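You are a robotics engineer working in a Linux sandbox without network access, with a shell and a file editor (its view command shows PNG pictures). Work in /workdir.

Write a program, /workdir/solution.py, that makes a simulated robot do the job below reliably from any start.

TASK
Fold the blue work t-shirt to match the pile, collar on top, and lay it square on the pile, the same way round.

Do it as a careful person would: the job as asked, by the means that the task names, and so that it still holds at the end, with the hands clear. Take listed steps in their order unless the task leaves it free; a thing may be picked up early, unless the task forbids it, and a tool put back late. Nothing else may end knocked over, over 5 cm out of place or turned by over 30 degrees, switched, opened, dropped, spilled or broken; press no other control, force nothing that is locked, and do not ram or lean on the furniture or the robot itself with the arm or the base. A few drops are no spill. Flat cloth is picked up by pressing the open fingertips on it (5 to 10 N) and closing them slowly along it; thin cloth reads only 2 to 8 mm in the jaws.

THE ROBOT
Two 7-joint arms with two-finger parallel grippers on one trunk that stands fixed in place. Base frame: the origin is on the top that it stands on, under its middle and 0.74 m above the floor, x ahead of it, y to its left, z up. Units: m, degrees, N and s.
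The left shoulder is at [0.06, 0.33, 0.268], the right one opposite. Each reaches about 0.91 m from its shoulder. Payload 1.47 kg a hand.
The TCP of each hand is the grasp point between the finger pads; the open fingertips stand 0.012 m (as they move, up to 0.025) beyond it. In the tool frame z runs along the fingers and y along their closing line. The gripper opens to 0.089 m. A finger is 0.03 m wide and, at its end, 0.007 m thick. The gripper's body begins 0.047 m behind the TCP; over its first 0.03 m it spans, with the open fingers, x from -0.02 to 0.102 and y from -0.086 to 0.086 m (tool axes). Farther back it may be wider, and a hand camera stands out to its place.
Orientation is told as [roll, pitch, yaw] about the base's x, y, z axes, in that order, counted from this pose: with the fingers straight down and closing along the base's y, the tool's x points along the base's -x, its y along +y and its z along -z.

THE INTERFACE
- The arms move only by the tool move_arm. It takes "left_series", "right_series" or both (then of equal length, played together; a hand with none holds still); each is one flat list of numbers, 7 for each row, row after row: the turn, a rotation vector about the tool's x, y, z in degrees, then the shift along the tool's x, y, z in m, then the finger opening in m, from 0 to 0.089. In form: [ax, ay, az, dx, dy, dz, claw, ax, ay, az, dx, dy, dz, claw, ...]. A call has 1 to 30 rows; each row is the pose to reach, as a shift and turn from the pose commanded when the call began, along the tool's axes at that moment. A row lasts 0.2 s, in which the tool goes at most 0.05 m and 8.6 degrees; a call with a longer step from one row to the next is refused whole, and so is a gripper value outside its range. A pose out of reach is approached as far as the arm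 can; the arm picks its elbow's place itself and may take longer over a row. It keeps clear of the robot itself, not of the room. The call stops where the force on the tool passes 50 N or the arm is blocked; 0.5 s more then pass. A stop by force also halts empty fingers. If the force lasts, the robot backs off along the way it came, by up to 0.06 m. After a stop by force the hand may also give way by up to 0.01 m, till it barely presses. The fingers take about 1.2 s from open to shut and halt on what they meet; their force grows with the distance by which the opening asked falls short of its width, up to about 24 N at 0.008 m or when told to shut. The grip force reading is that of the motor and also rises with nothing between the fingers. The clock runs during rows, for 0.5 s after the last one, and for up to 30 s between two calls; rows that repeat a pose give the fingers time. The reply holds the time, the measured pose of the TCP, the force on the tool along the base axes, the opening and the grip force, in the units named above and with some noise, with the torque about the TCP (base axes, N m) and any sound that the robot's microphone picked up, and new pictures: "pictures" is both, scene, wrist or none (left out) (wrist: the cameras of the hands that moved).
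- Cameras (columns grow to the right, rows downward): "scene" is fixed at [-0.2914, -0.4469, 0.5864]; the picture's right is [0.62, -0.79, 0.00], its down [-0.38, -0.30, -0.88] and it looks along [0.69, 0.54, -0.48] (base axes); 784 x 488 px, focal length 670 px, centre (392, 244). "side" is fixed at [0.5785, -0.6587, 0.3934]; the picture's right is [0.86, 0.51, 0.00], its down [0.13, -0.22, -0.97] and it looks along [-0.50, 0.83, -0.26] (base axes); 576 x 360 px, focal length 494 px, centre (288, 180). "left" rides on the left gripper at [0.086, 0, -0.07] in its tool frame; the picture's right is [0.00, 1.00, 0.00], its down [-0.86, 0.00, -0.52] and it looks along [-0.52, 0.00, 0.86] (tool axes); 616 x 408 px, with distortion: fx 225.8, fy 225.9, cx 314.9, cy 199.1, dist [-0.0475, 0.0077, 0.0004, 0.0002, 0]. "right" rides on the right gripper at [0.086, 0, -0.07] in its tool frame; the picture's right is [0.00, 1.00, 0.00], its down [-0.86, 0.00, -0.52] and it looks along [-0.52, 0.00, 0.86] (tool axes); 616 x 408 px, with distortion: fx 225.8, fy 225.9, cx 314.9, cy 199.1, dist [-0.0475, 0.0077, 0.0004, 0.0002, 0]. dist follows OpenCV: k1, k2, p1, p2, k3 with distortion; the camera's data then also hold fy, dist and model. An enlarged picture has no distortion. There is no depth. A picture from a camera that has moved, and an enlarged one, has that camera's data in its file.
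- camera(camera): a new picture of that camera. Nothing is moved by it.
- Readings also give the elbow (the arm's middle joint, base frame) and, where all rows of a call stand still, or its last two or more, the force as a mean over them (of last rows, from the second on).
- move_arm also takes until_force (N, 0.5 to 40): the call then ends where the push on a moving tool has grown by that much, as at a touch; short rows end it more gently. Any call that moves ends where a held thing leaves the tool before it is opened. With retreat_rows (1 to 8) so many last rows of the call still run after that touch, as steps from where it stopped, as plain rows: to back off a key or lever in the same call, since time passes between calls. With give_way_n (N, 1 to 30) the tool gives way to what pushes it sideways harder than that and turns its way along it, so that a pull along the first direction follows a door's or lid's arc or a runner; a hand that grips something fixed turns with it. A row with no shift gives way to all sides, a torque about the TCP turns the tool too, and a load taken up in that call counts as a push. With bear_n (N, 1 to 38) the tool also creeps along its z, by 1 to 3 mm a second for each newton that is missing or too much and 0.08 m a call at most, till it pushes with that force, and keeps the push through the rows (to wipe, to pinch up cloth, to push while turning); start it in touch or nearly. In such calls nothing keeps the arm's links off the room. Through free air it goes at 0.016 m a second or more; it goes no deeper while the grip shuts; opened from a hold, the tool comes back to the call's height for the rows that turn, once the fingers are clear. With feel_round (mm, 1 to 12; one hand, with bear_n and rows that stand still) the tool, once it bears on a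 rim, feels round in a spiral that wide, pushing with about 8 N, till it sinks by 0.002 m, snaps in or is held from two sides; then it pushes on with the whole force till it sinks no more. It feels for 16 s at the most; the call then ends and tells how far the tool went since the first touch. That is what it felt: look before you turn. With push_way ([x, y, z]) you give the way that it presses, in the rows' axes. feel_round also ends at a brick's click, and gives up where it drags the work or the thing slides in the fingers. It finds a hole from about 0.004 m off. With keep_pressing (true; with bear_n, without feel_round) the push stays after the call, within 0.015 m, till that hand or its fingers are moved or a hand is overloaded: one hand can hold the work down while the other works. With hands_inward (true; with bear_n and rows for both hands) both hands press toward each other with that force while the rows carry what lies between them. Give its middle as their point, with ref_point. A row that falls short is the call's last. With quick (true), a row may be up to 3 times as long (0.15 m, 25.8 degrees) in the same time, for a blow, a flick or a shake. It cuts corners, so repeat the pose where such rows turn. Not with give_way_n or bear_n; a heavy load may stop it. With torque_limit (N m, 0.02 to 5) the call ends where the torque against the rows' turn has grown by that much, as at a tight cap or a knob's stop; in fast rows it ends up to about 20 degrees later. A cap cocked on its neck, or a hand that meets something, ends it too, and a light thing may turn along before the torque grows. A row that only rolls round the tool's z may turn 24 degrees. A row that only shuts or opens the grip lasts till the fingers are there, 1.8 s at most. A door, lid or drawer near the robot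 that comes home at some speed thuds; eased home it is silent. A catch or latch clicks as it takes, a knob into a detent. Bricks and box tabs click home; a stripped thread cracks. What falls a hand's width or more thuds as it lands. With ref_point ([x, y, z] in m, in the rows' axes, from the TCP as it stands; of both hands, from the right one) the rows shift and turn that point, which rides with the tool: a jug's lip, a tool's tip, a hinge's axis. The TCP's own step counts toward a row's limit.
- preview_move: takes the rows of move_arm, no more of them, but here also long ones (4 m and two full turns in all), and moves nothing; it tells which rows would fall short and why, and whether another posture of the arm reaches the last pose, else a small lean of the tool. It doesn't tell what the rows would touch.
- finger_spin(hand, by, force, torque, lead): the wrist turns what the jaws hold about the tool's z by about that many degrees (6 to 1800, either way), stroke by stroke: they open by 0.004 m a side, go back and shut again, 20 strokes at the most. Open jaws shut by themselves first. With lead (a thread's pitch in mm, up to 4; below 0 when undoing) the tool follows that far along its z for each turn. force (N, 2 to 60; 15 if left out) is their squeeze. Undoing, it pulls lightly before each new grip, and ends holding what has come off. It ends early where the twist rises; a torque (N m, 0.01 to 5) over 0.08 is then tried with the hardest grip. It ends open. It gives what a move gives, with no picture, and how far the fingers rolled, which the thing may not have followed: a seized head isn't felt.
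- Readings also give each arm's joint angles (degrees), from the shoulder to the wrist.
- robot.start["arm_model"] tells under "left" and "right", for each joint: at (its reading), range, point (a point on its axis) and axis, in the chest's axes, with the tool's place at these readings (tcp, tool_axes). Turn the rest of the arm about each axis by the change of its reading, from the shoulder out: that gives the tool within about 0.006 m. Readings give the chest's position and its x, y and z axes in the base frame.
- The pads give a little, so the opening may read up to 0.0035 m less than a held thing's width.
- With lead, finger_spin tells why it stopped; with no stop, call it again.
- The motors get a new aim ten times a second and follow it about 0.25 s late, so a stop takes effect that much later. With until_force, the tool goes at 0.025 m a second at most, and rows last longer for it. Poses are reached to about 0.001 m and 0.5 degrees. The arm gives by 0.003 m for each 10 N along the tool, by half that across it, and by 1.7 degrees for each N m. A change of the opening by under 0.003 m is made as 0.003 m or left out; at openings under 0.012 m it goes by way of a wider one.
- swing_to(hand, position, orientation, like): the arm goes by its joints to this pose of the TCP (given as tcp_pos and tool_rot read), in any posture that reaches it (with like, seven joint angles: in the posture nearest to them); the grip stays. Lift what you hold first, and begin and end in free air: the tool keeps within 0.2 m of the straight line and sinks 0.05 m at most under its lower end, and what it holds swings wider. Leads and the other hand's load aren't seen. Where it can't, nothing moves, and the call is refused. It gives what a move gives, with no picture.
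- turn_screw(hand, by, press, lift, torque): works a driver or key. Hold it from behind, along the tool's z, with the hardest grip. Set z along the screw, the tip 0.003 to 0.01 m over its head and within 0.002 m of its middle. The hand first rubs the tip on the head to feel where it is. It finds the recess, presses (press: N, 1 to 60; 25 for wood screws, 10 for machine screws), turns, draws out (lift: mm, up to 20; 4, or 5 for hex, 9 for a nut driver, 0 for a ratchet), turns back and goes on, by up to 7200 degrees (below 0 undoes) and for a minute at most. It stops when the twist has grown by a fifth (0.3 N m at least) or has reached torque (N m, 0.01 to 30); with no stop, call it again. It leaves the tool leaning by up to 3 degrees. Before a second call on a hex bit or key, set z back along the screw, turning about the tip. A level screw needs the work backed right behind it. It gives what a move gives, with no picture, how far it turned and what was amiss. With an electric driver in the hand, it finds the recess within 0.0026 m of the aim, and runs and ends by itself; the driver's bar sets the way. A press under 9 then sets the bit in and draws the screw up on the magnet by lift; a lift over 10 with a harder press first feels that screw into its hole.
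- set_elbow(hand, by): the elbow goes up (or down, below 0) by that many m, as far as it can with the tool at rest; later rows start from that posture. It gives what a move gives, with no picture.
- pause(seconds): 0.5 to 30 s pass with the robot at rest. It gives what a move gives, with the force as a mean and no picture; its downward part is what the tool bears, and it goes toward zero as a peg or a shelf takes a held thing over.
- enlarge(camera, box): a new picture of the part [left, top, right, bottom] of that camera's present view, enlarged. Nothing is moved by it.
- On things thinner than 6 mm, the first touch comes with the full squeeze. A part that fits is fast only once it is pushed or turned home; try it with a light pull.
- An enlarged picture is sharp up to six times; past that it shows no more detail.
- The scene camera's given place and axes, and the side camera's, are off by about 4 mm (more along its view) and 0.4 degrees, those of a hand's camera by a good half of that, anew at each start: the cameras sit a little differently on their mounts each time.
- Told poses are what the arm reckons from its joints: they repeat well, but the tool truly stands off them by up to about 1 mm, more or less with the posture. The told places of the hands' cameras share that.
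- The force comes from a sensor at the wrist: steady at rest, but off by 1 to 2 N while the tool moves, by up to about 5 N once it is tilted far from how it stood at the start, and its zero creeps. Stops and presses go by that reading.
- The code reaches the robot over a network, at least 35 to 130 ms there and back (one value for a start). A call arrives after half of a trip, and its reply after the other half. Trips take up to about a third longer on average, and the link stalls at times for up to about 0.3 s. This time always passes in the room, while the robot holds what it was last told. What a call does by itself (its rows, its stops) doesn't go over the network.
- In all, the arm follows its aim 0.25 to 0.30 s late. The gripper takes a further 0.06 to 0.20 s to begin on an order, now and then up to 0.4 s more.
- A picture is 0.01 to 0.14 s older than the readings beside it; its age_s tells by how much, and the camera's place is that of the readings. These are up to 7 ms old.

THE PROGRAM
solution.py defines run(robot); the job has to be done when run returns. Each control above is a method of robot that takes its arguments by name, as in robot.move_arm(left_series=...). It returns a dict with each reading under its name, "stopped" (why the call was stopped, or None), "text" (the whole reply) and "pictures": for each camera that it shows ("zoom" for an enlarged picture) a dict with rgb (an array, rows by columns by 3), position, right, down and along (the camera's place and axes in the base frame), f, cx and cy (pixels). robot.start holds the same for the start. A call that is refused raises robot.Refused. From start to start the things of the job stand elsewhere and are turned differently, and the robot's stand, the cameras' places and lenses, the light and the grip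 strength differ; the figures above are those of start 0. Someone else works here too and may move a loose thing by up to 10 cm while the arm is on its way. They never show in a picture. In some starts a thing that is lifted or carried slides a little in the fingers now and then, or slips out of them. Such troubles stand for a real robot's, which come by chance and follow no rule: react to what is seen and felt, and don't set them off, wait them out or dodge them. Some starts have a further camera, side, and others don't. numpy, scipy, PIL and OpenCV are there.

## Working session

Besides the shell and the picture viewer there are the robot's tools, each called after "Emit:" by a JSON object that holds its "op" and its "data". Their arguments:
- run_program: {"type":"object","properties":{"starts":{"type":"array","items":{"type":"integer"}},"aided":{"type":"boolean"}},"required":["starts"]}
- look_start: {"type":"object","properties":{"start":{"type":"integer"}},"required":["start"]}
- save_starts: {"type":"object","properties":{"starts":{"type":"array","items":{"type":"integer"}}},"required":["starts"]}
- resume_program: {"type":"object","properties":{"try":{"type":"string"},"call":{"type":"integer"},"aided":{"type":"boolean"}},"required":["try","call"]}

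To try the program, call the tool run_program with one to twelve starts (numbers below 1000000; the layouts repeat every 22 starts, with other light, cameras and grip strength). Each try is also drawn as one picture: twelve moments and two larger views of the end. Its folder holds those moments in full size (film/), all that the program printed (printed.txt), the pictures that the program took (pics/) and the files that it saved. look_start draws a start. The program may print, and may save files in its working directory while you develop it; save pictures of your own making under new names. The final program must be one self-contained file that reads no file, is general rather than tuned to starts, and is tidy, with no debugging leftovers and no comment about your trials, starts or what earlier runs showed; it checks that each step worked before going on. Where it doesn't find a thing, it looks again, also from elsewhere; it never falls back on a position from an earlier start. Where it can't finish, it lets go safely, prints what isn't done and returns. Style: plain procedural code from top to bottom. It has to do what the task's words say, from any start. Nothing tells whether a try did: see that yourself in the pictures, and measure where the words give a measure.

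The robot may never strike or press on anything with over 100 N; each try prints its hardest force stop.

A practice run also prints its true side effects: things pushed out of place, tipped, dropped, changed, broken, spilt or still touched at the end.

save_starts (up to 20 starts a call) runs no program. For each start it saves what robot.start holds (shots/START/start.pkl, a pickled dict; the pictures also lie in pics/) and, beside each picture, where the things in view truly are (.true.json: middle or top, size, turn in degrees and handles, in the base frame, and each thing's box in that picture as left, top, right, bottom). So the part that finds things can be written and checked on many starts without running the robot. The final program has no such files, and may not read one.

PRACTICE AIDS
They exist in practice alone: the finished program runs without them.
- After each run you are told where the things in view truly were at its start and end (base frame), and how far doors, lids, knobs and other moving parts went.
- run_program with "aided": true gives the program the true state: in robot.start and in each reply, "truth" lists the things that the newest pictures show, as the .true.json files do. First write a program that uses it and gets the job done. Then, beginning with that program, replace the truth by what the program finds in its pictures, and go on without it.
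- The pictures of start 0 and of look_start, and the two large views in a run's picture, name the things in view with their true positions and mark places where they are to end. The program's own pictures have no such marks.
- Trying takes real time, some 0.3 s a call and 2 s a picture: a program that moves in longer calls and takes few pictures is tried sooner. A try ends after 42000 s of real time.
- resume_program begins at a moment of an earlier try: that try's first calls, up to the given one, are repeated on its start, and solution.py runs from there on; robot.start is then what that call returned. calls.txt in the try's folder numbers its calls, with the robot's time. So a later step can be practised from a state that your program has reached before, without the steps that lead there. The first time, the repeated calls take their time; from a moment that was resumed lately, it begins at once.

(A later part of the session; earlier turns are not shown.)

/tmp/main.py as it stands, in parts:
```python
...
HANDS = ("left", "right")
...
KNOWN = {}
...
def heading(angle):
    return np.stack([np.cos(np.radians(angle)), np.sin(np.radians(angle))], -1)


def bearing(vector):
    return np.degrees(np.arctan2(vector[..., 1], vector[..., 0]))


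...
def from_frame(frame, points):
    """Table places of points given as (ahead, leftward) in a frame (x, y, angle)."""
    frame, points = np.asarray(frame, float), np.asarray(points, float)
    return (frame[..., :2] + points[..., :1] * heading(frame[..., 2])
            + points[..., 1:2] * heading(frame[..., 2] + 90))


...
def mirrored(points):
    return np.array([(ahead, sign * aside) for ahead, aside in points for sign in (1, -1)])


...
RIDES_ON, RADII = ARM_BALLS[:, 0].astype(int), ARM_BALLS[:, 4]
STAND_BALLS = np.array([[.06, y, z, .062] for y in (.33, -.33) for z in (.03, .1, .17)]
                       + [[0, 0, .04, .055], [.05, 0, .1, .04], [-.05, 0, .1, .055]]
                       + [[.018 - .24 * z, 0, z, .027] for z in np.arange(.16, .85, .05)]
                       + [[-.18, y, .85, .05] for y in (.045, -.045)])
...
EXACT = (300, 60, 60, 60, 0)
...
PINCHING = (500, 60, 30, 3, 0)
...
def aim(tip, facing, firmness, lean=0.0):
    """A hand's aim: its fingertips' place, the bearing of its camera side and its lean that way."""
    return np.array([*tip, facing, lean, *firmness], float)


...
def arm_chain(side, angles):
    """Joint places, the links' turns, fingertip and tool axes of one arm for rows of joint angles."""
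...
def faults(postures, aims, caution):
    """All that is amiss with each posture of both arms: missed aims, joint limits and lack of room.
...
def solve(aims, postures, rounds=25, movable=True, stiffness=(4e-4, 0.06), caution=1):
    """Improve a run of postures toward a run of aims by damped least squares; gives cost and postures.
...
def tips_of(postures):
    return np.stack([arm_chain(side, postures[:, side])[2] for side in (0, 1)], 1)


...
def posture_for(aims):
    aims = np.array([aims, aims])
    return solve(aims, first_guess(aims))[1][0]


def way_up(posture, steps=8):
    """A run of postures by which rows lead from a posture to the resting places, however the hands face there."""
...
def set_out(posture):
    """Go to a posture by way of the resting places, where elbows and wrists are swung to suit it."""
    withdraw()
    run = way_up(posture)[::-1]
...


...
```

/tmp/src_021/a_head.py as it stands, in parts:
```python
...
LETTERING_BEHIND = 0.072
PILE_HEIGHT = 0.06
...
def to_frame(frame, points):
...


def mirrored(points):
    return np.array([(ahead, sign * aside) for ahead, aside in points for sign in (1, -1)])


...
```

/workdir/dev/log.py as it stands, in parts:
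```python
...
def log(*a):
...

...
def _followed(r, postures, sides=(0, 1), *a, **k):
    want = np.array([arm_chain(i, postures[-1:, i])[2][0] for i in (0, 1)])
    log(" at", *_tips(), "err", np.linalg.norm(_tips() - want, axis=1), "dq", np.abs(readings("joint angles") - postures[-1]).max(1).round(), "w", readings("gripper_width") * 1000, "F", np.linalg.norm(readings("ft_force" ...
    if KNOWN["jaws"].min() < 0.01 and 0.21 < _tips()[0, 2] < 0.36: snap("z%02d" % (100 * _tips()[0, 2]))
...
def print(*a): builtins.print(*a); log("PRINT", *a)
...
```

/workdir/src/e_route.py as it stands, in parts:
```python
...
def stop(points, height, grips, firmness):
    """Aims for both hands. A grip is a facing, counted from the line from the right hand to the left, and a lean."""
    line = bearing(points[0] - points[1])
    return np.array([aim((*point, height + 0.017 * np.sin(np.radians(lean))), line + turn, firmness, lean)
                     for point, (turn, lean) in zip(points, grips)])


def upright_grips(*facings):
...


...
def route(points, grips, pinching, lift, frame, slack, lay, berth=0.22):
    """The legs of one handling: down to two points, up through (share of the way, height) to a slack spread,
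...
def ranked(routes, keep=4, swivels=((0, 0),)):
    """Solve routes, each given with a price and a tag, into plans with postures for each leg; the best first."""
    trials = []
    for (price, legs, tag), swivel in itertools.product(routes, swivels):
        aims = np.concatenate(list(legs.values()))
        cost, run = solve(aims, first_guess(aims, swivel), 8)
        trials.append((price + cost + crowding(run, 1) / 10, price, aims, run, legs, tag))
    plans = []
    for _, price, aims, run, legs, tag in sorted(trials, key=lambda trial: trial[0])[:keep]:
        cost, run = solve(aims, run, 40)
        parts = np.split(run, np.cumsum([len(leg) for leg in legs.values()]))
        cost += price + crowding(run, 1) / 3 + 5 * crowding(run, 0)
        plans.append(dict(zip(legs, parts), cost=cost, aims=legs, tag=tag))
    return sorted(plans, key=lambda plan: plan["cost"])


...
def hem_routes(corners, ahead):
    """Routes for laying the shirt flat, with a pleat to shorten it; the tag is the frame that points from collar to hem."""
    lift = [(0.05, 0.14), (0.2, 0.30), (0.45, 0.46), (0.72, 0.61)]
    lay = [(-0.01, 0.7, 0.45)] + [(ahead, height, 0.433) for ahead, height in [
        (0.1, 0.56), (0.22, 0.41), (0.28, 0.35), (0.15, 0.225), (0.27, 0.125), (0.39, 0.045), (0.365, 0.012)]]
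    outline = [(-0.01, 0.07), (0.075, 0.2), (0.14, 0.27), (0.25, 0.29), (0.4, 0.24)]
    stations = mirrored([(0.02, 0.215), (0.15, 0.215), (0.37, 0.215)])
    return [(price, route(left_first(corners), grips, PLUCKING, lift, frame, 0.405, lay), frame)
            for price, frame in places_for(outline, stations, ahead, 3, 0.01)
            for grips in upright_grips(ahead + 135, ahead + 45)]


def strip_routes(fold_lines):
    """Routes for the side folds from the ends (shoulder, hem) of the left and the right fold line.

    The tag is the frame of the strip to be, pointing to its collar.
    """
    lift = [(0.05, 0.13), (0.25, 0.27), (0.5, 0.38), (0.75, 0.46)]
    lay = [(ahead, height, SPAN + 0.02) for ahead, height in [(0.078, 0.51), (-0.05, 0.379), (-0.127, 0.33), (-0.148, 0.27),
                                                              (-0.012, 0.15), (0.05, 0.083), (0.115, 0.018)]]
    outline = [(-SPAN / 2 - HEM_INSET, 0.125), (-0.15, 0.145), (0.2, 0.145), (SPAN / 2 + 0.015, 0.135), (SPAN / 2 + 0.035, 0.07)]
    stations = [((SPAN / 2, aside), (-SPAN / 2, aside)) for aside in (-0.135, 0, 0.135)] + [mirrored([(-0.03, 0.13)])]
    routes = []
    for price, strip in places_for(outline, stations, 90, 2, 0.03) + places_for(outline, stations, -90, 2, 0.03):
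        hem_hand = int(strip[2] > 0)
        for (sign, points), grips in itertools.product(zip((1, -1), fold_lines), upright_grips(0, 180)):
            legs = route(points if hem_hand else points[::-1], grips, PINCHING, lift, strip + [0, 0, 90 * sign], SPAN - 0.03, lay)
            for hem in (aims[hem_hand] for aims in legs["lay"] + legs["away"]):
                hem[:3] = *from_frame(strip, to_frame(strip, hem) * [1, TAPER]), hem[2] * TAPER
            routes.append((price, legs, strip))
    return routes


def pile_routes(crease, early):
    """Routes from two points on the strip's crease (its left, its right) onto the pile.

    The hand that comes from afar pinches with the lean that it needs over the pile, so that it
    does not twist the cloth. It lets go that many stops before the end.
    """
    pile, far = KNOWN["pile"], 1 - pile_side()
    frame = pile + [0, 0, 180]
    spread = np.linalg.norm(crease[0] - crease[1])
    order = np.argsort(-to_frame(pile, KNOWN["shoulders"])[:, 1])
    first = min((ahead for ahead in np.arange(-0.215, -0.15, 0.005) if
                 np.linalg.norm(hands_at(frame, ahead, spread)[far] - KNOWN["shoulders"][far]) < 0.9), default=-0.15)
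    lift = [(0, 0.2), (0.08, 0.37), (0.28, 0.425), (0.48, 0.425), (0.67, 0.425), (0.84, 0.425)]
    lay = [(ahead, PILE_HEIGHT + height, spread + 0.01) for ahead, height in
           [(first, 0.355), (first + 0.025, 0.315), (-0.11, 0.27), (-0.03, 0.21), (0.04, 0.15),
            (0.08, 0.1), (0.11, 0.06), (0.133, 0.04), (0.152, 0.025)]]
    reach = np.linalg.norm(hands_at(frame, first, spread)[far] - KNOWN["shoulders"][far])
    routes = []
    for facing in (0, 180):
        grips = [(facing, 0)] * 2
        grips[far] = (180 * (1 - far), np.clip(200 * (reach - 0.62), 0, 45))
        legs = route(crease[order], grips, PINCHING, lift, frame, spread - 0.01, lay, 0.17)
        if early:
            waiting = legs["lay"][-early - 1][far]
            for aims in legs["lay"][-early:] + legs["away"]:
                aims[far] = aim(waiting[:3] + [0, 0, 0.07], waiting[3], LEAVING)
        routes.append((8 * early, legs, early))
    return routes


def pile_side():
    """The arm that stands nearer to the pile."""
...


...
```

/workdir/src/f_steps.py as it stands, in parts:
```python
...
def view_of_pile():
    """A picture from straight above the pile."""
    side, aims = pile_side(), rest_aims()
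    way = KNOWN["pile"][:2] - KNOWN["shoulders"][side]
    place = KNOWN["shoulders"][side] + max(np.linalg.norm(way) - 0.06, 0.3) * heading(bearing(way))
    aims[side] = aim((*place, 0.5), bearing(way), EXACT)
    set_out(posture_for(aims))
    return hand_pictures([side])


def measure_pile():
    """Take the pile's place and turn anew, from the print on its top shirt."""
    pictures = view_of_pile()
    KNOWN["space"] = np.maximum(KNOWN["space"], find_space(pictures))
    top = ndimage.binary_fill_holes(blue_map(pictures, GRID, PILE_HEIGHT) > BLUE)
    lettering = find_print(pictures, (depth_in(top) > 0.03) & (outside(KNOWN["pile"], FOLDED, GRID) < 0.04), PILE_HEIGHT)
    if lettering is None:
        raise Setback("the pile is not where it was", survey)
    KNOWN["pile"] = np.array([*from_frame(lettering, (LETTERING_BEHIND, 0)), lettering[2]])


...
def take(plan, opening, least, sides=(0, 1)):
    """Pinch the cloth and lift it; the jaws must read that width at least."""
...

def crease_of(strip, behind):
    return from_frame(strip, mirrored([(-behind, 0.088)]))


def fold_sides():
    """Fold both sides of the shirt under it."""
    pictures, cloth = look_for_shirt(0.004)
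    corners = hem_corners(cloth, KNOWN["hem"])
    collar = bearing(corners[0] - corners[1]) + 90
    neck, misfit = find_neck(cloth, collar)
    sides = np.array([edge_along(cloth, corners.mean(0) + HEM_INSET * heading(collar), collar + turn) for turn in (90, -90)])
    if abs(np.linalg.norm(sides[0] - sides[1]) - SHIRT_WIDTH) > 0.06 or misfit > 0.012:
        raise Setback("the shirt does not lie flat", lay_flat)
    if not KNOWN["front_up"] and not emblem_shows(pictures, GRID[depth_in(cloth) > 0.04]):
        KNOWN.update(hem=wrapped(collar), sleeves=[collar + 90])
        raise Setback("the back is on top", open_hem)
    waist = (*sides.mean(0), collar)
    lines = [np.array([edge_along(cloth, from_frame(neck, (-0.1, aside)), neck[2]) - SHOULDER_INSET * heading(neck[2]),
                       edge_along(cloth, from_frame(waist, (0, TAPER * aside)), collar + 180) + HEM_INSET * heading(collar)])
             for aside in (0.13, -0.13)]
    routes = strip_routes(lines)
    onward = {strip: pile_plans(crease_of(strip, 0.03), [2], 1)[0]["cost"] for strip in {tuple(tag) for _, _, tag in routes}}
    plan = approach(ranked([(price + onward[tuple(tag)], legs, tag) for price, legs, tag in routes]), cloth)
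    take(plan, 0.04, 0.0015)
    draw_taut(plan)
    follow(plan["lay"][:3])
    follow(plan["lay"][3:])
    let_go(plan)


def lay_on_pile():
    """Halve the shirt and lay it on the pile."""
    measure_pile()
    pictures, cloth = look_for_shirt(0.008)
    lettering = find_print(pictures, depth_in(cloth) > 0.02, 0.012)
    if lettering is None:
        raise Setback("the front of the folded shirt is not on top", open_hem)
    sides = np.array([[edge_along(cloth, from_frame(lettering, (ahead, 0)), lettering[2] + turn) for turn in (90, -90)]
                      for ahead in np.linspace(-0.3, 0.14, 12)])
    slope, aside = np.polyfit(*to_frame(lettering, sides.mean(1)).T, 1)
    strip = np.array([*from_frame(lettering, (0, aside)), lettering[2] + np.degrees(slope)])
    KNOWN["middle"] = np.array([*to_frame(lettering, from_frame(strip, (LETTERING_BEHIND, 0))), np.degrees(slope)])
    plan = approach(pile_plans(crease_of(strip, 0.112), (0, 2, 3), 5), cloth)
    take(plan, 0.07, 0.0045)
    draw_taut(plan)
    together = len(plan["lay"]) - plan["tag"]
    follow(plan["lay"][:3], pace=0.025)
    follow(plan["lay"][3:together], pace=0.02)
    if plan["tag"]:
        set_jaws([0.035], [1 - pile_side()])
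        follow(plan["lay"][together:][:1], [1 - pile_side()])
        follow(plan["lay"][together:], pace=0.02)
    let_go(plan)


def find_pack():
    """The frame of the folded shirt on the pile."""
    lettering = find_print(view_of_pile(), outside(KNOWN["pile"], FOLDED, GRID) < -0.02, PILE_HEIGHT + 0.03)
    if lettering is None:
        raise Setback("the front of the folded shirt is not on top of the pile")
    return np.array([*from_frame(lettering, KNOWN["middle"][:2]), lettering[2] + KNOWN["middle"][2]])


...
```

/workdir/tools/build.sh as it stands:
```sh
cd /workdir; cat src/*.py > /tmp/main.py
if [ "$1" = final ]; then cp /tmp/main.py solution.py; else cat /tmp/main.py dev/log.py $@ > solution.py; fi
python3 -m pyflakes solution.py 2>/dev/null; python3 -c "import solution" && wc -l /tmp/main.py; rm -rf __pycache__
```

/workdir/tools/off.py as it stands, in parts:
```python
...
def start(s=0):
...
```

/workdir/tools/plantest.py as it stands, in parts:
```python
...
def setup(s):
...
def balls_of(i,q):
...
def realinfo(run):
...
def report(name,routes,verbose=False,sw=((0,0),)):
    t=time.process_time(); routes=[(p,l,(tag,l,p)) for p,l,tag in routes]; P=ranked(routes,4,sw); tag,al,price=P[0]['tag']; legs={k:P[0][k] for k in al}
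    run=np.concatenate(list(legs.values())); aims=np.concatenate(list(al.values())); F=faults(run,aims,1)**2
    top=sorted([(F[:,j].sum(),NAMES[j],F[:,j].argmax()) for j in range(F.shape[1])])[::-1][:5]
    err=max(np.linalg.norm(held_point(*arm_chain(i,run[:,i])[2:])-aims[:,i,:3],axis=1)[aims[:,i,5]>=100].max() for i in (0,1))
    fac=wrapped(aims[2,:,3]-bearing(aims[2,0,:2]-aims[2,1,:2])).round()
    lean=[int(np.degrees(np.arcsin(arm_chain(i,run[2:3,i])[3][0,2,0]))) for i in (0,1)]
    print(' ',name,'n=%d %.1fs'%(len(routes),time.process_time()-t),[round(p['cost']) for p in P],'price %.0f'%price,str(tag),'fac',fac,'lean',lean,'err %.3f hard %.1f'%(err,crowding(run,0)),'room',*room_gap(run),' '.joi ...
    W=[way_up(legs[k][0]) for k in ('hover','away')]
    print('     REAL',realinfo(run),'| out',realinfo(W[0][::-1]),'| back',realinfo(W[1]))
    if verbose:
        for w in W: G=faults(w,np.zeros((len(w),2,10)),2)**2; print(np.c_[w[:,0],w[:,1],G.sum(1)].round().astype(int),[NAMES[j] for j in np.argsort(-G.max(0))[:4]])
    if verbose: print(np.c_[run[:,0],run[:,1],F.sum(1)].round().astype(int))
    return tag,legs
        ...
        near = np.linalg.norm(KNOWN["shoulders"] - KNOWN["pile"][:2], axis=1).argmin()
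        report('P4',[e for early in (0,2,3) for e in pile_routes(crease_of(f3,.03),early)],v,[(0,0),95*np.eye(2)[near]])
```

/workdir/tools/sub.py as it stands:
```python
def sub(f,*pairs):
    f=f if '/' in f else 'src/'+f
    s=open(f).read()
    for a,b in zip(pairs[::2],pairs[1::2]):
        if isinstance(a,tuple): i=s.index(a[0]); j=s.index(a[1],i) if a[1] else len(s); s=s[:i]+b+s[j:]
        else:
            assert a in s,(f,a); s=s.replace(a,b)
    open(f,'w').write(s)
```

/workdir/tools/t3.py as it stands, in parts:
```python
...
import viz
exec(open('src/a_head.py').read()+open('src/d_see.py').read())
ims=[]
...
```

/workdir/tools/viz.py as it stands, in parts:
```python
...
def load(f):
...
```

View /workdir/view/a.jpg

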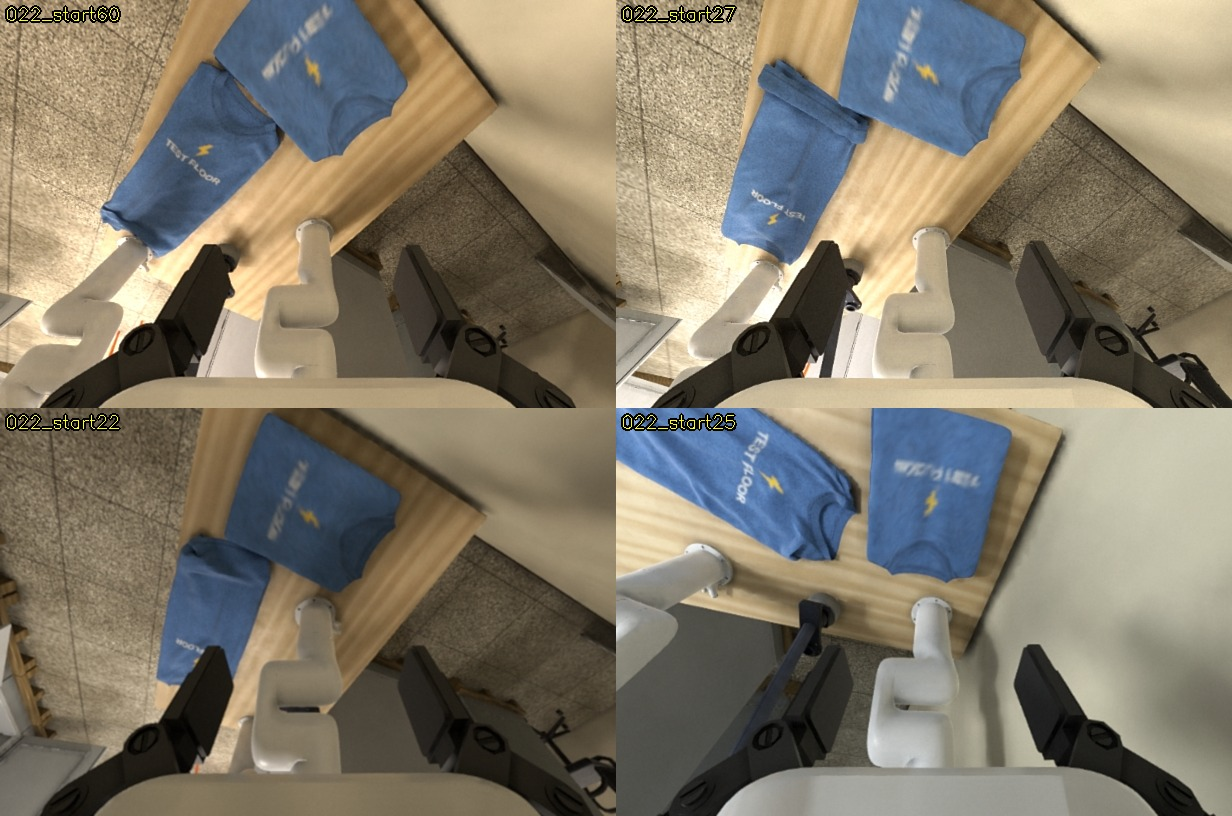

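```bash
cd /workdir && sed -n '/== fold_sides/,/== lay_on/p' runs/022_start60/log.txt | cut -c1-150 | head -16; cat > tools/replan.py <<'EOF'
# redo the planning of one step offline from a run's pictures: replan(run, step) -> plans
__name__='x'
exec(open('/workdir/tools/plantest.py').read())
class Got(Exception): pass
def restore(d,step):
    start(int(d.split('start')[1])); n=re.search(r'\[(\d+) \d+\] == '+step,open(f'runs/{d}/log.txt').read()).group(1)
    k,sp,_=pickle.load(open(f'runs/{d}/known_{n}.pk','rb')); KNOWN.update(k,space=np.float64(sp))
def replan(d,step):
    global overview,approach,measure_pile
    restore(d,step); fs=sorted(glob.glob(f'runs/{d}/s*_{step}_*T.pkl')); f,g=[(f,g) for f,g in zip(fs,fs[1:]) if 'leftT' in f and 'rightT' in g][0]
    overview=lambda look:[viz.load(f),viz.load(g)]; measure_pile=lambda:0
    def approach(plans,cloth): raise Got(plans)
    try: globals()[step]()
    except Got as e: return e.args[0]
def nearest(q):
    for i in (0,1):
        b=balls_of(i,q[None,i])[0]; D=np.linalg.norm(b[4:,None]-STAND_BALLS[:,:3],axis=-1)-RADII[4:,None]-STAND_BALLS[:,3]; a,c=np.unravel_index(D.argmin(),D.shape)
        E=np.linalg.norm(b[11:,None]-b[:5],axis=-1)-RADII[11:,None]-RADII[:5]; e,f=np.unravel_index(E.argmin(),E.shape)
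        print('   ',HANDS[i],q[i].round(),'ball',a+4,b[a+4],'stand',STAND_BALLS[c],'%.3f'%D.min(),'self',e+11,f,'%.3f'%E.min())
EOF
cat > /tmp/t.py <<'EOF'
exec(open('tools/replan.py').read())
for p in replan('022_start60','fold_sides')[:3]:
    print(p['cost'],p['tag'],tips_of(p['lay'])[-1].ravel())
    for q in np.r_[p['lay'][-2:],p['away']]: nearest(q)
EOF
python3 /tmp/t.py
```

```text
[59 142] == fold_sides () wall 993
[60 147]  at [0.381 0.238 0.525] [ 0.38  -0.24   0.525] err [0.002 0.001] dq [0. 2.] w [88.8 88.3] F [1. 0.]
[64 152]   hem_corners [[ 0.306  0.271] [ 0.595 -0.068]]
[64 152]   find_neck (array([  0.108,  -0.171, 218.448]), np.float64(0.0017014006793251554))
[64 152]  plans 24 14.1s [92, 94, 168, 168] [  0.316   0.038 125.   ]
[67 192]  at [ 0.222 -0.244  0.129] [ 0.481 -0.031  0.129] err [0.004 0.001] dq [4. 2.] w [88.8 88.3] F [0. 0.]
[68 192]   !! preview_move left hand would fall short row 14, 15 (row 14: the arm would meet the robot's body; short by 0.068 m and 14.0 degrees; anot
[68 192]   shortfall 0.068
[69 199]  at [0.381 0.24  0.527] [ 0.38  -0.241  0.525] err [0.001 0.001] dq [4. 1.] w [88.8 88.3] F [1. 0.]
[72 210]  at [ 0.225 -0.243  0.127] [ 0.479 -0.031  0.129] err [0.003 0.002] dq [2. 3.] w [88.8 88.3] F [0. 0.]
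[73 210]   !! preview_move left hand would fall short row 14, 15 (row 14: the arm would meet the robot's body; short by 0.07 m and 11.0 degrees; anoth
[73 210]   shortfall 0.07
[74 217]  at [0.378 0.239 0.529] [ 0.38  -0.241  0.525] err [0.004 0.001] dq [3. 2.] w [88.8 88.3] F [0. 0.]
[77 229]  at [ 0.482 -0.033  0.13 ] [ 0.225 -0.243  0.128] err [0.002 0.001] dq [3. 1.] w [88.8 88.3] F [0. 1.]
[78 229]   !! preview_move every row is in reach 
[78 229]   shortfall 0.0
93.66667603687054 [  0.316   0.038 125.   ] [ 0.046  0.225  0.016  0.398 -0.271  0.017]
    left [104. -15. -48. 160.  -7.  82.  11.] ball 22 [0.113 0.24  0.102] stand [0.06  0.33  0.1   0.062] 0.022 self 21 0 0.071
    right [ 20.  -3.  -1. 144. -22.  37.  92.] ball 4 [ 0.051 -0.333  0.458] stand [ 0.06  -0.33   0.17   0.062] 0.176 self 13 2 0.204
    left [115. -12. -38. 168.   1.  59.  26.] ball 22 [0.055 0.206 0.044] stand [0.06  0.33  0.03  0.062] 0.043 self 13 0 0.087
    right [ 21.   3.  -0. 150. -37.  37. 105.] ball 4 [ 0.068 -0.327  0.458] stand [ 0.06  -0.33   0.17   0.062] 0.176 self 13 0 0.176
    left [122. -48.  -8. 169. -12.  85.  53.] ball 17 [0.051 0.202 0.208] stand [0.06  0.33  0.17  0.062] 0.042 self 21 0 0.046
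    right [ 22. -16.  -2. 152. -27.  45.  95.] ball 4 [ 0.01 -0.35  0.45] stand [ 0.06  -0.33   0.17   0.062] 0.173 self 13 0 0.168
93.67497205424107 [  0.316   0.038 125.   ] [ 0.046  0.225  0.016  0.399 -0.273  0.017]
    left [ 124.  -22.  -69.  158.  -13.   84. -157.] ball 22 [0.113 0.239 0.101] stand [0.06  0.33  0.1   0.062] 0.023 self 20 0 0.028
    right [ 30.  -3.  -9. 145. -29.  38.  99.] ball 4 [ 0.052 -0.335  0.458] stand [ 0.06  -0.33   0.17   0.062] 0.176 self 13 0 0.204
    left [ 138.  -15.  -65.  166.   -5.   60. -150.] ball 20 [0.029 0.219 0.148] stand [0.06  0.33  0.17  0.062] 0.033 self 20 0 0.080
    right [ 31.   4.  -8. 150. -45.  39. 114.] ball 4 [ 0.071 -0.323  0.458] stand [ 0.06  -0.33   0.17   0.062] 0.176 self 13 0 0.175
    left [ 129.  -30.  -58.  158.   -6.   86. -145.] ball 22 [0.057 0.201 0.134] stand [0.06  0.33  0.1   0.062] 0.052 self 20 0 0.039
    right [ 32. -16.  -8. 153. -37.  48. 107.] ball 4 [ 0.015 -0.357  0.451] stand [ 0.06  -0.33   0.17   0.062] 0.174 self 13 0 0.162
140.24605164752967 [  0.316   0.026 -55.   ] [ 0.228  0.34   0.015  0.583 -0.155  0.018]
    left [ 90. -23. -55. 159. -25.  82.   4.] ball 22 [0.192 0.286 0.1  ] stand [0.06  0.33  0.1   0.062] 0.057 self 21 0 0.085
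    right [ 12.  12.   9. 124. -20.  43.  90.] ball 4 [ 0.099 -0.322  0.454] stand [ 0.06  -0.33   0.17   0.062] 0.175 self 11 4 0.250
    left [ 87. -12. -68. 162. -35.  62.  -5.] ball 18 [0.229 0.278 0.085] stand [0.06  0.33  0.1   0.062] 0.085 self 13 0 0.109
    right [ 23.  31.   4. 109. -36.  46. 107.] ball 4 [ 0.15  -0.291  0.431] stand [ 0.06  -0.33   0.17   0.062] 0.167 self 11 4 0.282
    left [ 91. -12. -62. 150. -27.  88.  -7.] ball 18 [0.24  0.265 0.158] stand [0.06  0.33  0.17  0.062] 0.100 self 18 0 0.122
    right [ 20.  18.   6. 111. -29.  50. 101.] ball 4 [ 0.116 -0.309  0.448] stand [ 0.06  -0.33   0.17   0.062] 0.173 self 11 4 0.276
```

```bash
cd /workdir && cat > /tmp/e.py <<'EOF'
exec(open('tools/sub.py').read())
sub('e_route.py',
'''    for _, price, aims, run, legs, tag in sorted(trials, key=lambda trial: trial[0])[:keep]:
        cost, run = solve(aims, run, 40)
''','''    for _, price, aims, run, legs, tag in sorted(trials, key=lambda trial: trial[0]):
        alike = [plan for plan in plans if np.allclose(plan["aims"]["away"][0][:, :3], aims[-1, :, :3])]
        if len(plans) == keep or len(alike) == 2:
            continue
        cost, run = solve(aims, run, 40)
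''',
'(0.1, 0.56), (0.22, 0.41), (0.28, 0.35), (0.15, 0.225), (0.27, 0.125), (0.39, 0.045), (0.365, 0.012)]]',
'(0.1, 0.56), (0.21, 0.425), (0.265, 0.37), (0.125, 0.225), (0.245, 0.125), (0.36, 0.042), (0.343, 0.012)]]',
'(0.15, 0.215), (0.37, 0.215)]','(0.13, 0.215), (0.35, 0.215)]',
'(0.25, 0.29), (0.4, 0.24)]','(0.23, 0.29), (0.4, 0.24)]',
'SPAN - 0.03, lay','SPAN - 0.04, lay')
sub('f_steps.py',
('    place = KNOWN["shoulders"][side] + max','    set_out(posture_for(aims))'),
'''    reach = max(np.linalg.norm(way) - 0.06, 0.315)
    aims[side] = aim((*KNOWN["shoulders"][side] + reach * heading(bearing(way)), 0.49), bearing(way), EXACT, min(90 * reach - 22, 18))
''',
'return from_frame(strip, mirrored([(-behind, 0.088)]))','return from_frame(strip, mirrored([(-behind, 0.074)]))',
'take(plan, 0.07, 0.0045)','take(plan, 0.07, 0.0025)',
'np.clip(200 * (reach - 0.62), 0, 45)','np.clip(200 * (reach - 0.62), 20, 45)')
sub('dev/log.py','    want = np.array','    if not len(postures): return\n    want = np.array')
EOF
python3 /tmp/e.py; bash tools/build.sh; cat > /tmp/t.py <<'EOF'
exec(open('tools/replan.py').read())
for s in sys.argv[1:]:
  P=replan('022_start'+s,'lay_on_pile'); p=P[0]; run=np.concatenate([p[k] for k in p['aims']]); aims=np.concatenate(list(p['aims'].values()))
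  F=faults(run,aims,1)**2; top=sorted([(F[:,j].sum(),NAMES[j],F[:,j].argmax()) for j in range(F.shape[1])])[::-1][:5]
  print(s,[round(q['cost']) for q in P],p['tag'],realinfo(run),' '.join('%s@%d:%.0f'%(n,k,v) for v,n,k in top if v>1))
  for i in (0,1): print('   ',np.degrees(np.arcsin(arm_chain(i,run[:,i])[3][:,2,0])).round().astype(int))
EOF
(python3 /tmp/t.py 22 27 29 > /tmp/a.txt & python3 /tmp/t.py 50 60 25 > /tmp/b.txt; wait; cat /tmp/a.txt /tmp/b.txt)
```

```text
1061 /tmp/main.py
22 [14, 30, 38, 329, 1552] 0 dq 3 hard 0.0 0.035 0.156 body 0.038 arms 0.017 Rreg@18:1
    [34 35 36 32 24 26 38 41 52 50 48 44 40 38 39 40 43 47 50 52]
    [  2  -2  -7 -12  -3   3  -1   4  11   8   3   4   3   1  -1  -1  -2  -2  -3  -6]
27 [30, 31, 46, 47, 54] 0 dq 6 hard 0.0 0.071 0.258 body 0.072 arms 0.021 Ltip@9:3 Rreg@18:3 Ltwist@9:2 Ltwist@9:2 Llean@9:1
    [45 45 43 36 27 29 30 36 53 87 89 76 65 48 37 32 29 28 26 30]
    [ 6  0 -3  8 21 19 10  6 -1 -7 -9 -4  0  3  4  5  5  4  3 -1]
29 [35, 36, 40, 60, 63] 2 dq 4 hard 0.0 0.036 0.063 body 0.032 arms 0.018 Rlevel@16:2 Rtwist@9:1 Rlean@9:1
    [  4  -1  -7  -5   5   7   2  -3 -10 -20 -17 -10  -2   5   9  11  11  11   9  10]
    [36 37 37 33 25 28 40 52 64 86 82 69 54 41 32 28 27 31 32 31]
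50 [21, 21, 38, 45, 46] 0 dq 211 hard 836.2 0.054 0.160 body 0.053 arms -0.049 Rreg@2:1 Rreg@18:1
    [38 35 31 37 36 35 32 24 51 48 45 41 38 37 38 40 44 49 53 54]
    [ -3   1   4 -16  -9   0   4  12  11   8   5   6   6   3   0   0  -2  -2  -3  -6]
60 [6, 6, 22, 22, 30] 0 dq 1 hard 0.0 0.037 0.284 body 0.023 arms 0.024 
    [34 34 29 33 26 26 28 33 40 49 47 42 36 32 30 29 29 30 30 35]
    [ 3 -1 -4  2 10  8  2  1  4  8  9  3  1 -1 -1 -1  0  2  4  7]
25 [10, 26, 26, 34, 41] 0 dq 1 hard 0.0 0.042 0.054 body 0.069 arms 0.017 Rlevel@11:2
    [-14  -7  -9 -18 -11  -1   0   5  10  16  13   9   6   3   3   3   4   5   6   9]
    [ -5  -7  -7 -11 -12 -15 -11  -8  -6   0   4   2  -2  -2  -2  -2  -1  -1   0   0]Traceback (most recent call last):
  File "/tmp/e.py", line 16, in <module>
    sub('f_steps.py',
    ~~~^^^^^^^^^^^^^^
    ('    place = KNOWN["shoulders"][side] + max','    set_out(posture_for(aims))'),
    ^^^^^^^^^^^^^^^^^^^^^^^^^^^^^^^^^^^^^^^^^^^^^^^^^^^^^^^^^^^^^^^^^^^^^^^^^^^^^^^^
    ...<4 lines>...
    'take(plan, 0.07, 0.0045)','take(plan, 0.07, 0.0025)',
    ^^^^^^^^^^^^^^^^^^^^^^^^^^^^^^^^^^^^^^^^^^^^^^^^^^^^^^
    'np.clip(200 * (reach - 0.62), 0, 45)','np.clip(200 * (reach - 0.62), 20, 45)')
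    ^^^^^^^^^^^^^^^^^^^^^^^^^^^^^^^^^^^^^^^^^^^^^^^^^^^^^^^^^^^^^^^^^^^^^^^^^^^^^^^
  File "<string>", line 7, in sub
AssertionError: ('src/f_steps.py', 'np.clip(200 * (reach - 0.62), 0, 45)')
```

```bash
cd /workdir && cat > /tmp/e.py <<'EOF'
exec(open('tools/sub.py').read())
sub('f_steps.py',
('    place = KNOWN["shoulders"][side] + max','    set_out(posture_for(aims))'),
'''    reach = max(np.linalg.norm(way) - 0.06, 0.315)
    aims[side] = aim((*KNOWN["shoulders"][side] + reach * heading(bearing(way)), 0.49), bearing(way), EXACT, min(90 * reach - 22, 18))
''',
'return from_frame(strip, mirrored([(-behind, 0.088)]))','return from_frame(strip, mirrored([(-behind, 0.074)]))',
'take(plan, 0.07, 0.0045)','take(plan, 0.07, 0.0025)')
sub('e_route.py','np.clip(200 * (reach - 0.62), 0, 45)','np.clip(200 * (reach - 0.62), 15, 45)')
sub('dev/log.py','    want = np.array','    if not len(postures): return\n    want = np.array')
EOF
python3 /tmp/e.py; bash tools/build.sh; cp /tmp/t.py tools/p4plan.py
(python3 /tmp/t.py 22 27 29 > /tmp/a.txt & python3 /tmp/t.py 50 60 25 > /tmp/b.txt; wait; cat /tmp/a.txt /tmp/b.txt)
cat > /tmp/t.py <<'EOF'
exec(open('tools/replan.py').read())
def set_out(q): print(s,q[pile_side()].round(),realinfo(way_up(q)[::-1]))
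hand_pictures=lambda s:0
for s in (0,10,5,9,16,2,3,14): setup(s); view_of_pile()
EOF
python3 /tmp/t.py
```

```text
1061 /tmp/main.py
22 [15, 30, 41, 381, 1686] 0 dq 7 hard 1.2 0.031 0.156 body 0.034 arms 0.016 Rreg@18:1
    [38 39 40 38 29 34 44 44 52 54 51 47 43 41 43 45 49 54 59 60]
    [  3  -1  -7 -12  -1   7  -2  -1  10  12   8   8   4   2   1   0   0  -3  -5 -10]
27 [63, 68, 79, 82, 89] 0 dq 9 hard 0.0 0.102 0.213 body 0.089 arms 0.013 Ltip@9:21 Rtip@9:4 Ltwist@9:4 Rtip@9:4 Ltwist@9:4
    [11 41 34 10 11 17 22 34 51 84 87 78 67 48 36 31 29 27 26 26]
    [ -5 -10  -3   0   6   3  -3  -7 -11 -12 -13 -10  -7  -6  -6  -9  -9  -9  -8  -8]
29 [35, 36, 40, 64, 70] 0 dq 4 hard 0.0 0.036 0.062 body 0.021 arms 0.018 Rlevel@18:9 Rtwist@18:5 Rtwist@18:4 Rlean@18:1 Rlean@9:1
    [  3  -2  -8 -10  -2   6   4   1  -6 -15 -14  -9  -5   3   9  14  14  14  14  12]
    [39 41 41 36 26 28 35 46 59 86 82 69 59 45 36 32 31 32 35 37]
50 [16, 16, 31, 39, 40] 0 dq 5 hard 0.4 0.035 0.163 body 0.063 arms 0.020 Rreg@18:1 Rreg@2:1
    [41 38 33 39 37 34 31 38 53 51 48 44 41 40 42 45 50 56 62 63]
    [ 1 -1 -4  5  9  1 -1  0 -6 -5 -3 -5 -5 -4  0  3  4  6  6  9]
60 [6, 15, 22, 30, 31] 0 dq 1 hard 0.0 0.045 0.282 body 0.025 arms 0.018 
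    [38 37 35 39 33 32 31 34 41 51 48 42 35 30 27 26 26 26 27 30]
    [ 3 -1 -4  0  7  4  0  0  3  7  9  4  1 -1 -2 -2 -2 -1  0  3]
25 [15, 31, 39, 72, 83] 0 dq 1 hard 0.0 0.041 0.059 body 0.062 arms 0.016 Rlean@2:2 Llean@1:2 Rlevel@9:2
    [-11  -4  -3 -15 -10   2   8  14  20  26  24  21  18  16  16  16  16  16  17  18]
    [-19 -20 -21 -23 -20 -22 -20 -15 -11  -4   3  -1  -7  -7  -7  -7  -7  -7  -5  -6]
0 [-64. -26.   0.  95.   0. 105.   0.] dq 1 hard 0.0 0.102 0.198 body 0.170 arms 0.344
10 [-71. -26.   0.  95.   0. 105.   0.] dq 1 hard 0.0 0.083 0.198 body 0.170 arms 0.349
5 [-15. -14.   0.  90.  -0.  86.   0.] dq 1 hard 0.0 0.227 0.238 body 0.173 arms 0.297
9 [ 0.  1. -0. 74. -0. 87.  0.] dq 1 hard 0.0 0.250 0.241 body 0.173 arms 0.235
16 [ -8. -17.   0.  91.  -0.  91.   0.] dq 0 hard 0.0 0.231 0.273 body 0.170 arms 0.350
2 [-54. -26.   0.  95.   0. 105.   0.] dq 0 hard 0.0 0.135 0.122 body 0.170 arms 0.352
3 [ 13. -26.   1.  95.   1. 105.  -1.] dq 0 hard 0.0 0.037 0.155 body 0.170 arms 0.252
14 [ 14. -26.   2.  95.   1. 105.  -1.] dq 0 hard 0.0 0.036 0.155 body 0.170 arms 0.248
```

```bash
cd /workdir && cat > /tmp/e.py <<'EOF'
exec(open('tools/sub.py').read())
sub('e_route.py',
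'0.017 * np.sin(np.radians(lean))','0.017 * np.sin(np.radians(abs(lean)))',
('def pile_routes','        if early:'),'''def pile_routes(crease, early):
    """Routes onto the pile from the frame in the middle of the strip's crease.

    The hand that comes from afar pinches with the lean that it needs over the pile, so that it
    does not twist the cloth. It lets go that many stops before the end.
    """
    pile, far = KNOWN["pile"], 1 - pile_side()
    shoulder = to_frame(pile, KNOWN["shoulders"][far])
    reach = np.hypot(shoulder[0] - 0.215, abs(shoulder[1]) - 0.085)
    asides = np.sign(shoulder[1]) * np.where(np.arange(2) == far, np.interp(reach, (0.84, 0.9), (0.078, 0.09)), -0.071)
    frame, spread = np.array([*from_frame(pile, (0, asides.mean())), pile[2] + 180]), np.ptp(asides)
    first = -np.clip(shoulder[0] + np.sqrt(max(0.9 ** 2 - (shoulder[1] - asides[far]) ** 2, 0)), 0.15, 0.2)
    lift = [(0, 0.2), (0.08, 0.37), (0.28, 0.425), (0.48, 0.425), (0.67, 0.425), (0.84, 0.425)]
    lay = [(ahead, PILE_HEIGHT + height, spread + 0.01) for ahead, height in
           [(first, 0.355), (first + 0.025, 0.315), (-0.11, 0.27), (-0.03, 0.21), (0.04, 0.15),
            (0.08, 0.1), (0.11, 0.06), (0.133, 0.04), (0.152, 0.025)]]
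    routes = []
    for grips in map(list, upright_grips(0, 180)):
        inward = grips[far][0] == 180 * (1 - far)
        grips[far] = grips[far][0], np.interp(reach, (0.65, 0.845), (0, 45 if inward else -45))
        legs = route(from_frame(crease, np.c_[[0, 0], asides]), grips, PINCHING, lift, frame, spread - 0.01, lay, 0.17)
''',
'routes.append((8 * early, legs, early))','routes.append((8 * early + max(-grips[far][1] - 15, 0), legs, early))')
sub('f_steps.py',
('def crease_of','def fold_sides'),'',
'crease_of(strip, 0.03)','moved(strip, (-0.04, 0))','crease_of(strip, 0.112)','moved(strip, (-0.112, 0))',
'np.array([*from_frame(lettering, (LETTERING_BEHIND, 0)), lettering[2]])','moved(lettering, (LETTERING_BEHIND, 0))',
'np.array([*from_frame(lettering, (0, aside)), lettering[2] + np.degrees(slope)])','moved(lettering, (0, aside), np.degrees(slope))',
'np.array([*from_frame(lettering, KNOWN["middle"][:2]), lettering[2] + KNOWN["middle"][2]])','moved(lettering, KNOWN["middle"][:2], KNOWN["middle"][2])')
sub('e_route.py','np.array([*from_frame(pile, (0, asides.mean())), pile[2] + 180])','moved(pile, (0, asides.mean()), 180)')
sub('a_head.py','def mirrored','''def moved(frame, point, turn=0.0):
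    return np.array([*from_frame(frame, point), frame[2] + turn])


def mirrored''')
sub('tools/plantest.py','crease_of(strip, 0.03)','moved(strip,(-.04,0))','crease_of(f3,.03)','moved(f3,(-.04,0))')
EOF
python3 /tmp/e.py; bash tools/build.sh
(python3 tools/p4plan.py 22 27 29 > /tmp/a.txt & python3 tools/p4plan.py 50 60 25 > /tmp/b.txt; wait; cat /tmp/a.txt /tmp/b.txt)
```

```text
1060 /tmp/main.py
22 [30, 39, 42, 58, 66] 2 dq 4 hard 0.0 0.032 0.158 body 0.039 arms 0.017 Rreg@18:1
    [38 38 39 38 29 33 42 42 52 53 50 46 42 40 41 43 46 46 45 45]
    [  2  -2  -7 -11  -2   6   1   2  10  10   7   8   6   3   2   1   0  -1  -1  -6]
27 [21, 29, 38, 44, 46] 0 dq 5 hard 0.0 0.112 0.194 body 0.071 arms 0.018 Ltip@9:2 Ltwist@9:2 Ltwist@9:2 Llean@9:1
    [45 45 44 40 36 37 34 37 53 87 88 76 65 49 39 35 34 33 32 35]
    [  1  -2  -5  -3   6   0 -10 -11 -13 -18 -21 -17 -12  -7  -5  -3  -3  -3  -4  -7]
29 [36, 69, 71, 95, 106] 2 dq 3 hard 0.0 0.037 0.062 body 0.032 arms 0.018 Rlevel@16:2 Rtwist@9:2 Rlean@9:1
    [  4  -1  -8 -10  -1   5   2  -3  -9 -18 -16 -11  -3   4  10  13  15  12  11  12]
    [35 36 36 32 26 28 40 52 64 87 84 70 54 41 32 28 26 31 31 31]
50 [15, 31, 49, 61, 68] 0 dq 4 hard 0.1 0.035 0.163 body 0.065 arms 0.018 Rreg@18:1 Rreg@2:1
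    [37 34 29 35 34 32 29 35 53 50 47 42 40 39 41 43 48 54 59 60]
    [ 1 -1 -4  4  8  1 -1  0 -6 -4 -2 -4 -5 -5 -2  1  2  4  5  8]
60 [6, 22, 26, 30, 42] 0 dq 1 hard 0.0 0.047 0.291 body 0.025 arms 0.018 
    [34 34 33 37 32 31 29 32 38 48 45 39 33 27 24 23 23 23 23 27]
    [ 3 -1 -5 -1  6  3 -1 -1  1  5  6  1 -1 -2 -2 -2 -2 -1 -1  3]
25 [10, 12, 26, 28, 34] 0 dq 3 hard 0.0 0.048 0.057 body 0.066 arms 0.015 Rlevel@11:1
    [  2   2   5   8   6   0  -2  -7 -14 -21 -19 -14 -11  -8  -6  -5  -4  -4  -5  -8]
    [-10  -8 -11 -21 -16 -14  -8  -2   2   3   5   5   1   0   0   1   2   3   5   5]
```

```bash
cd /workdir && cat > /tmp/e.py <<'EOF'
exec(open('tools/sub.py').read())
sub('e_route.py',
('    routes = []\n    for grips in map(list','        legs = route(from_frame(crease'),
'''    lean = np.interp(reach, (0.65, 0.845), (0, 45))
    choices = [[(180 * (1 - far), lean)] if side == far and lean > 12 else [(0, 0), (180, 0)] for side in (0, 1)]
    routes = []
    for grips in itertools.product(*choices):
''',
'8 * early + max(-grips[far][1] - 15, 0)','8 * early')
EOF
python3 /tmp/e.py; bash tools/build.sh
(python3 tools/p4plan.py 22 27 > /tmp/a.txt & python3 tools/p4plan.py 29 50 > /tmp/b.txt; wait; cat /tmp/a.txt /tmp/b.txt | grep dq)
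```

```text
1060 /tmp/main.py
22 [17, 30, 39, 444, 1604] 0 dq 16 hard 27.0 0.022 0.157 body 0.038 arms 0.016 Rlevel@16:1 Rreg@18:1
27 [21, 29, 38, 44, 46] 0 dq 5 hard 0.0 0.112 0.194 body 0.071 arms 0.018 Ltip@9:2 Ltwist@9:2 Ltwist@9:2 Llean@9:1
29 [36, 41, 62, 63, 69] 2 dq 3 hard 0.0 0.037 0.062 body 0.032 arms 0.018 Rlevel@16:2 Rtwist@9:2 Rlean@9:1
50 [15, 31, 39, 1117, 1129] 0 dq 4 hard 0.1 0.035 0.163 body 0.065 arms 0.018 Rreg@18:1 Rreg@2:1
```

Emit:
{"op": "run_program", "data": {"starts": [32,23,37,24,39,30], "aided": true}}

```text
start 32: the program ran to its end; ended at 659 s after 210 calls; force stops 1, the hardest at 61 N; side effects: none; picture: runs/023_start32/film.png
truly, at the start (base frame, m): blue work t-shirt middle [0.273, -0.003, 0.02], its own corners (two of the hem, then the upper outer ends) [[0.187, -0.225, 0.002], [0.351, 0.211, 0.002], [0.321, 0.3, 0.016], [0.175, -0.293, 0.017]], the middle of its top edge [0.24, 0.03, 0.058], 28% lying open
truly, at the end (base frame, m): blue work t-shirt middle [0.342, 0.079, 0.034], its own corners (two of the hem, then the upper outer ends) [[0.298, 0.008, 0.002], [0.392, 0.011, 0.002], [0.352, 0.057, 0.003], [0.343, 0.078, 0.02]], the middle of its top edge [0.311, 0.075, 0.002], 14% lying open
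Setback in lay_on_pile: the arms do not reach
Setback in lay_on_pile: the arms do not reach
Setback in lay_on_pile: the arms do not reach
Setback in lay_on_pile: the arms do not reach
Setback in lay_on_pile: a move was stopped: stopped in row 7 (left hand): the force on the tool passed its limit at 61 N (the readings are from after the stop) (hand on the other arm); the commanded pose is now the measured one
Not done: Halve the shirt and lay it on the pile. See that the shirt lies square on the pile.

start 23: the program ran to its end; ended at 303 s after 124 calls; force stops 0; side effects: none; picture: runs/023_start23/film.png
truly, at the start (base frame, m): blue work t-shirt middle [0.218, 0.029, 0.022], its own corners (two of the hem, then the upper outer ends) [[0.403, -0.119, 0.002], [0.044, 0.171, 0.002], [-0.056, 0.157, 0.02], [0.461, -0.167, 0.009]], the middle of its top edge [0.208, 0.021, 0.047], 28% lying open
truly, at the end (base frame, m): blue work t-shirt middle [0.62, -0.442, 0.076], its own corners (two of the hem, then the upper outer ends) [[0.565, -0.557, 0.065], [0.564, -0.499, 0.063], [0.527, -0.488, 0.066], [0.552, -0.526, 0.063]], the middle of its top edge [0.461, -0.591, 0.06], 29% lying open

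start 37: the program ran to its end; ended at 292 s after 124 calls; force stops 0; side effects: none; picture: runs/023_start37/film.png
truly, at the start (base frame, m): blue work t-shirt middle [0.209, 0.049, 0.02], its own corners (two of the hem, then the upper outer ends) [[0.403, -0.088, 0.002], [0.021, 0.173, 0.002], [-0.078, 0.17, 0.024], [0.463, -0.129, 0.013]], the middle of its top edge [0.186, 0.021, 0.041], 29% lying open; folded work t-shirt middle [0.558, -0.352, 0.049], turned 140.0 degrees; folded work t-shirt middle [0.553, -0.36, 0.029], turned 141.0 degrees; folded work t-shirt middle [0.551, -0.366, 0.009], turned 138.0 degrees
truly, at the end (base frame, m): blue work t-shirt middle [0.561, -0.338, 0.073], its own corners (two of the hem, then the upper outer ends) [[0.504, -0.394, 0.063], [0.537, -0.383, 0.065], [0.465, -0.403, 0.071], [0.506, -0.416, 0.072]], the middle of its top edge [0.427, -0.529, 0.053], 32% lying open

start 24: the program ran to its end; ended at 315 s after 127 calls; force stops 0; side effects: none; picture: runs/023_start24/film.png
truly, at the start (base frame, m): blue work t-shirt middle [0.234, -0.008, 0.019], its own corners (two of the hem, then the upper outer ends) [[0.213, 0.228, 0.002], [0.253, -0.237, 0.002], [0.309, -0.301, 0.017], [0.197, 0.288, 0.016]], the middle of its top edge [0.345, -0.014, 0.011], 30% lying open
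truly, at the end (base frame, m): blue work t-shirt middle [0.216, 0.59, 0.075], its own corners (two of the hem, then the upper outer ends) [[0.304, 0.659, 0.065], [0.33, 0.486, 0.06], [0.305, 0.59, 0.065], [0.308, 0.636, 0.074]], the middle of its top edge [0.416, 0.593, 0.059], 31% lying open

start 39: the program ran to its end; ended at 425 s after 162 calls; force stops 0; side effects: none; picture: runs/023_start39/film.png
truly, at the start (base frame, m): blue work t-shirt middle [0.206, 0.053, 0.02], its own corners (two of the hem, then the upper outer ends) [[0.295, 0.269, 0.002], [0.121, -0.157, 0.001], [0.153, -0.241, 0.017], [0.324, 0.341, 0.012]], the middle of its top edge [0.229, 0.014, 0.047], 29% lying open; folded work t-shirt middle [0.251, 0.57, 0.049], turned -85.0 degrees; folded work t-shirt middle [0.26, 0.572, 0.029], turned -84.0 degrees; folded work t-shirt middle [0.265, 0.576, 0.009], turned -87.0 degrees
truly, at the end (base frame, m): blue work t-shirt middle [0.24, 0.548, 0.068], its own corners (two of the hem, then the upper outer ends) [[0.308, 0.565, 0.066], [0.273, 0.603, 0.079], [0.343, 0.429, 0.048], [0.332, 0.585, 0.062]], the middle of its top edge [0.472, 0.59, 0.046], 35% lying open
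Setback in lay_flat: the left hand does not hold the cloth
Setback in lay_flat: a move was stopped: stopped in row 7 (left hand): the held thing left the tool; the commanded pose is now the measured one
Setback in lay_flat: the hem does not lie open

start 30: the program ran to its end; ended at 302 s after 119 calls; force stops 0; side effects: none; picture: runs/023_start30/film.png
truly, at the start (base frame, m): blue work t-shirt middle [0.283, 0.324, 0.018], its own corners (two of the hem, then the upper outer ends) [[0.195, 0.105, 0.002], [0.36, 0.537, 0.002], [0.333, 0.622, 0.02], [0.182, 0.035, 0.015]], the middle of its top edge [0.196, 0.368, 0.018], 31% lying open; folded work t-shirt middle [0.351, -0.26, 0.049], turned 98.0 degrees; folded work t-shirt middle [0.342, -0.261, 0.029], turned 99.0 degrees; folded work t-shirt middle [0.337, -0.27, 0.009], turned 96.0 degrees
truly, at the end (base frame, m): blue work t-shirt middle [0.371, -0.273, 0.075], its own corners (two of the hem, then the upper outer ends) [[0.245, -0.366, 0.063], [0.268, -0.272, 0.07], [0.301, -0.296, 0.072], [0.27, -0.276, 0.083]], the middle of its top edge [0.185, -0.291, 0.061], 28% lying open
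```

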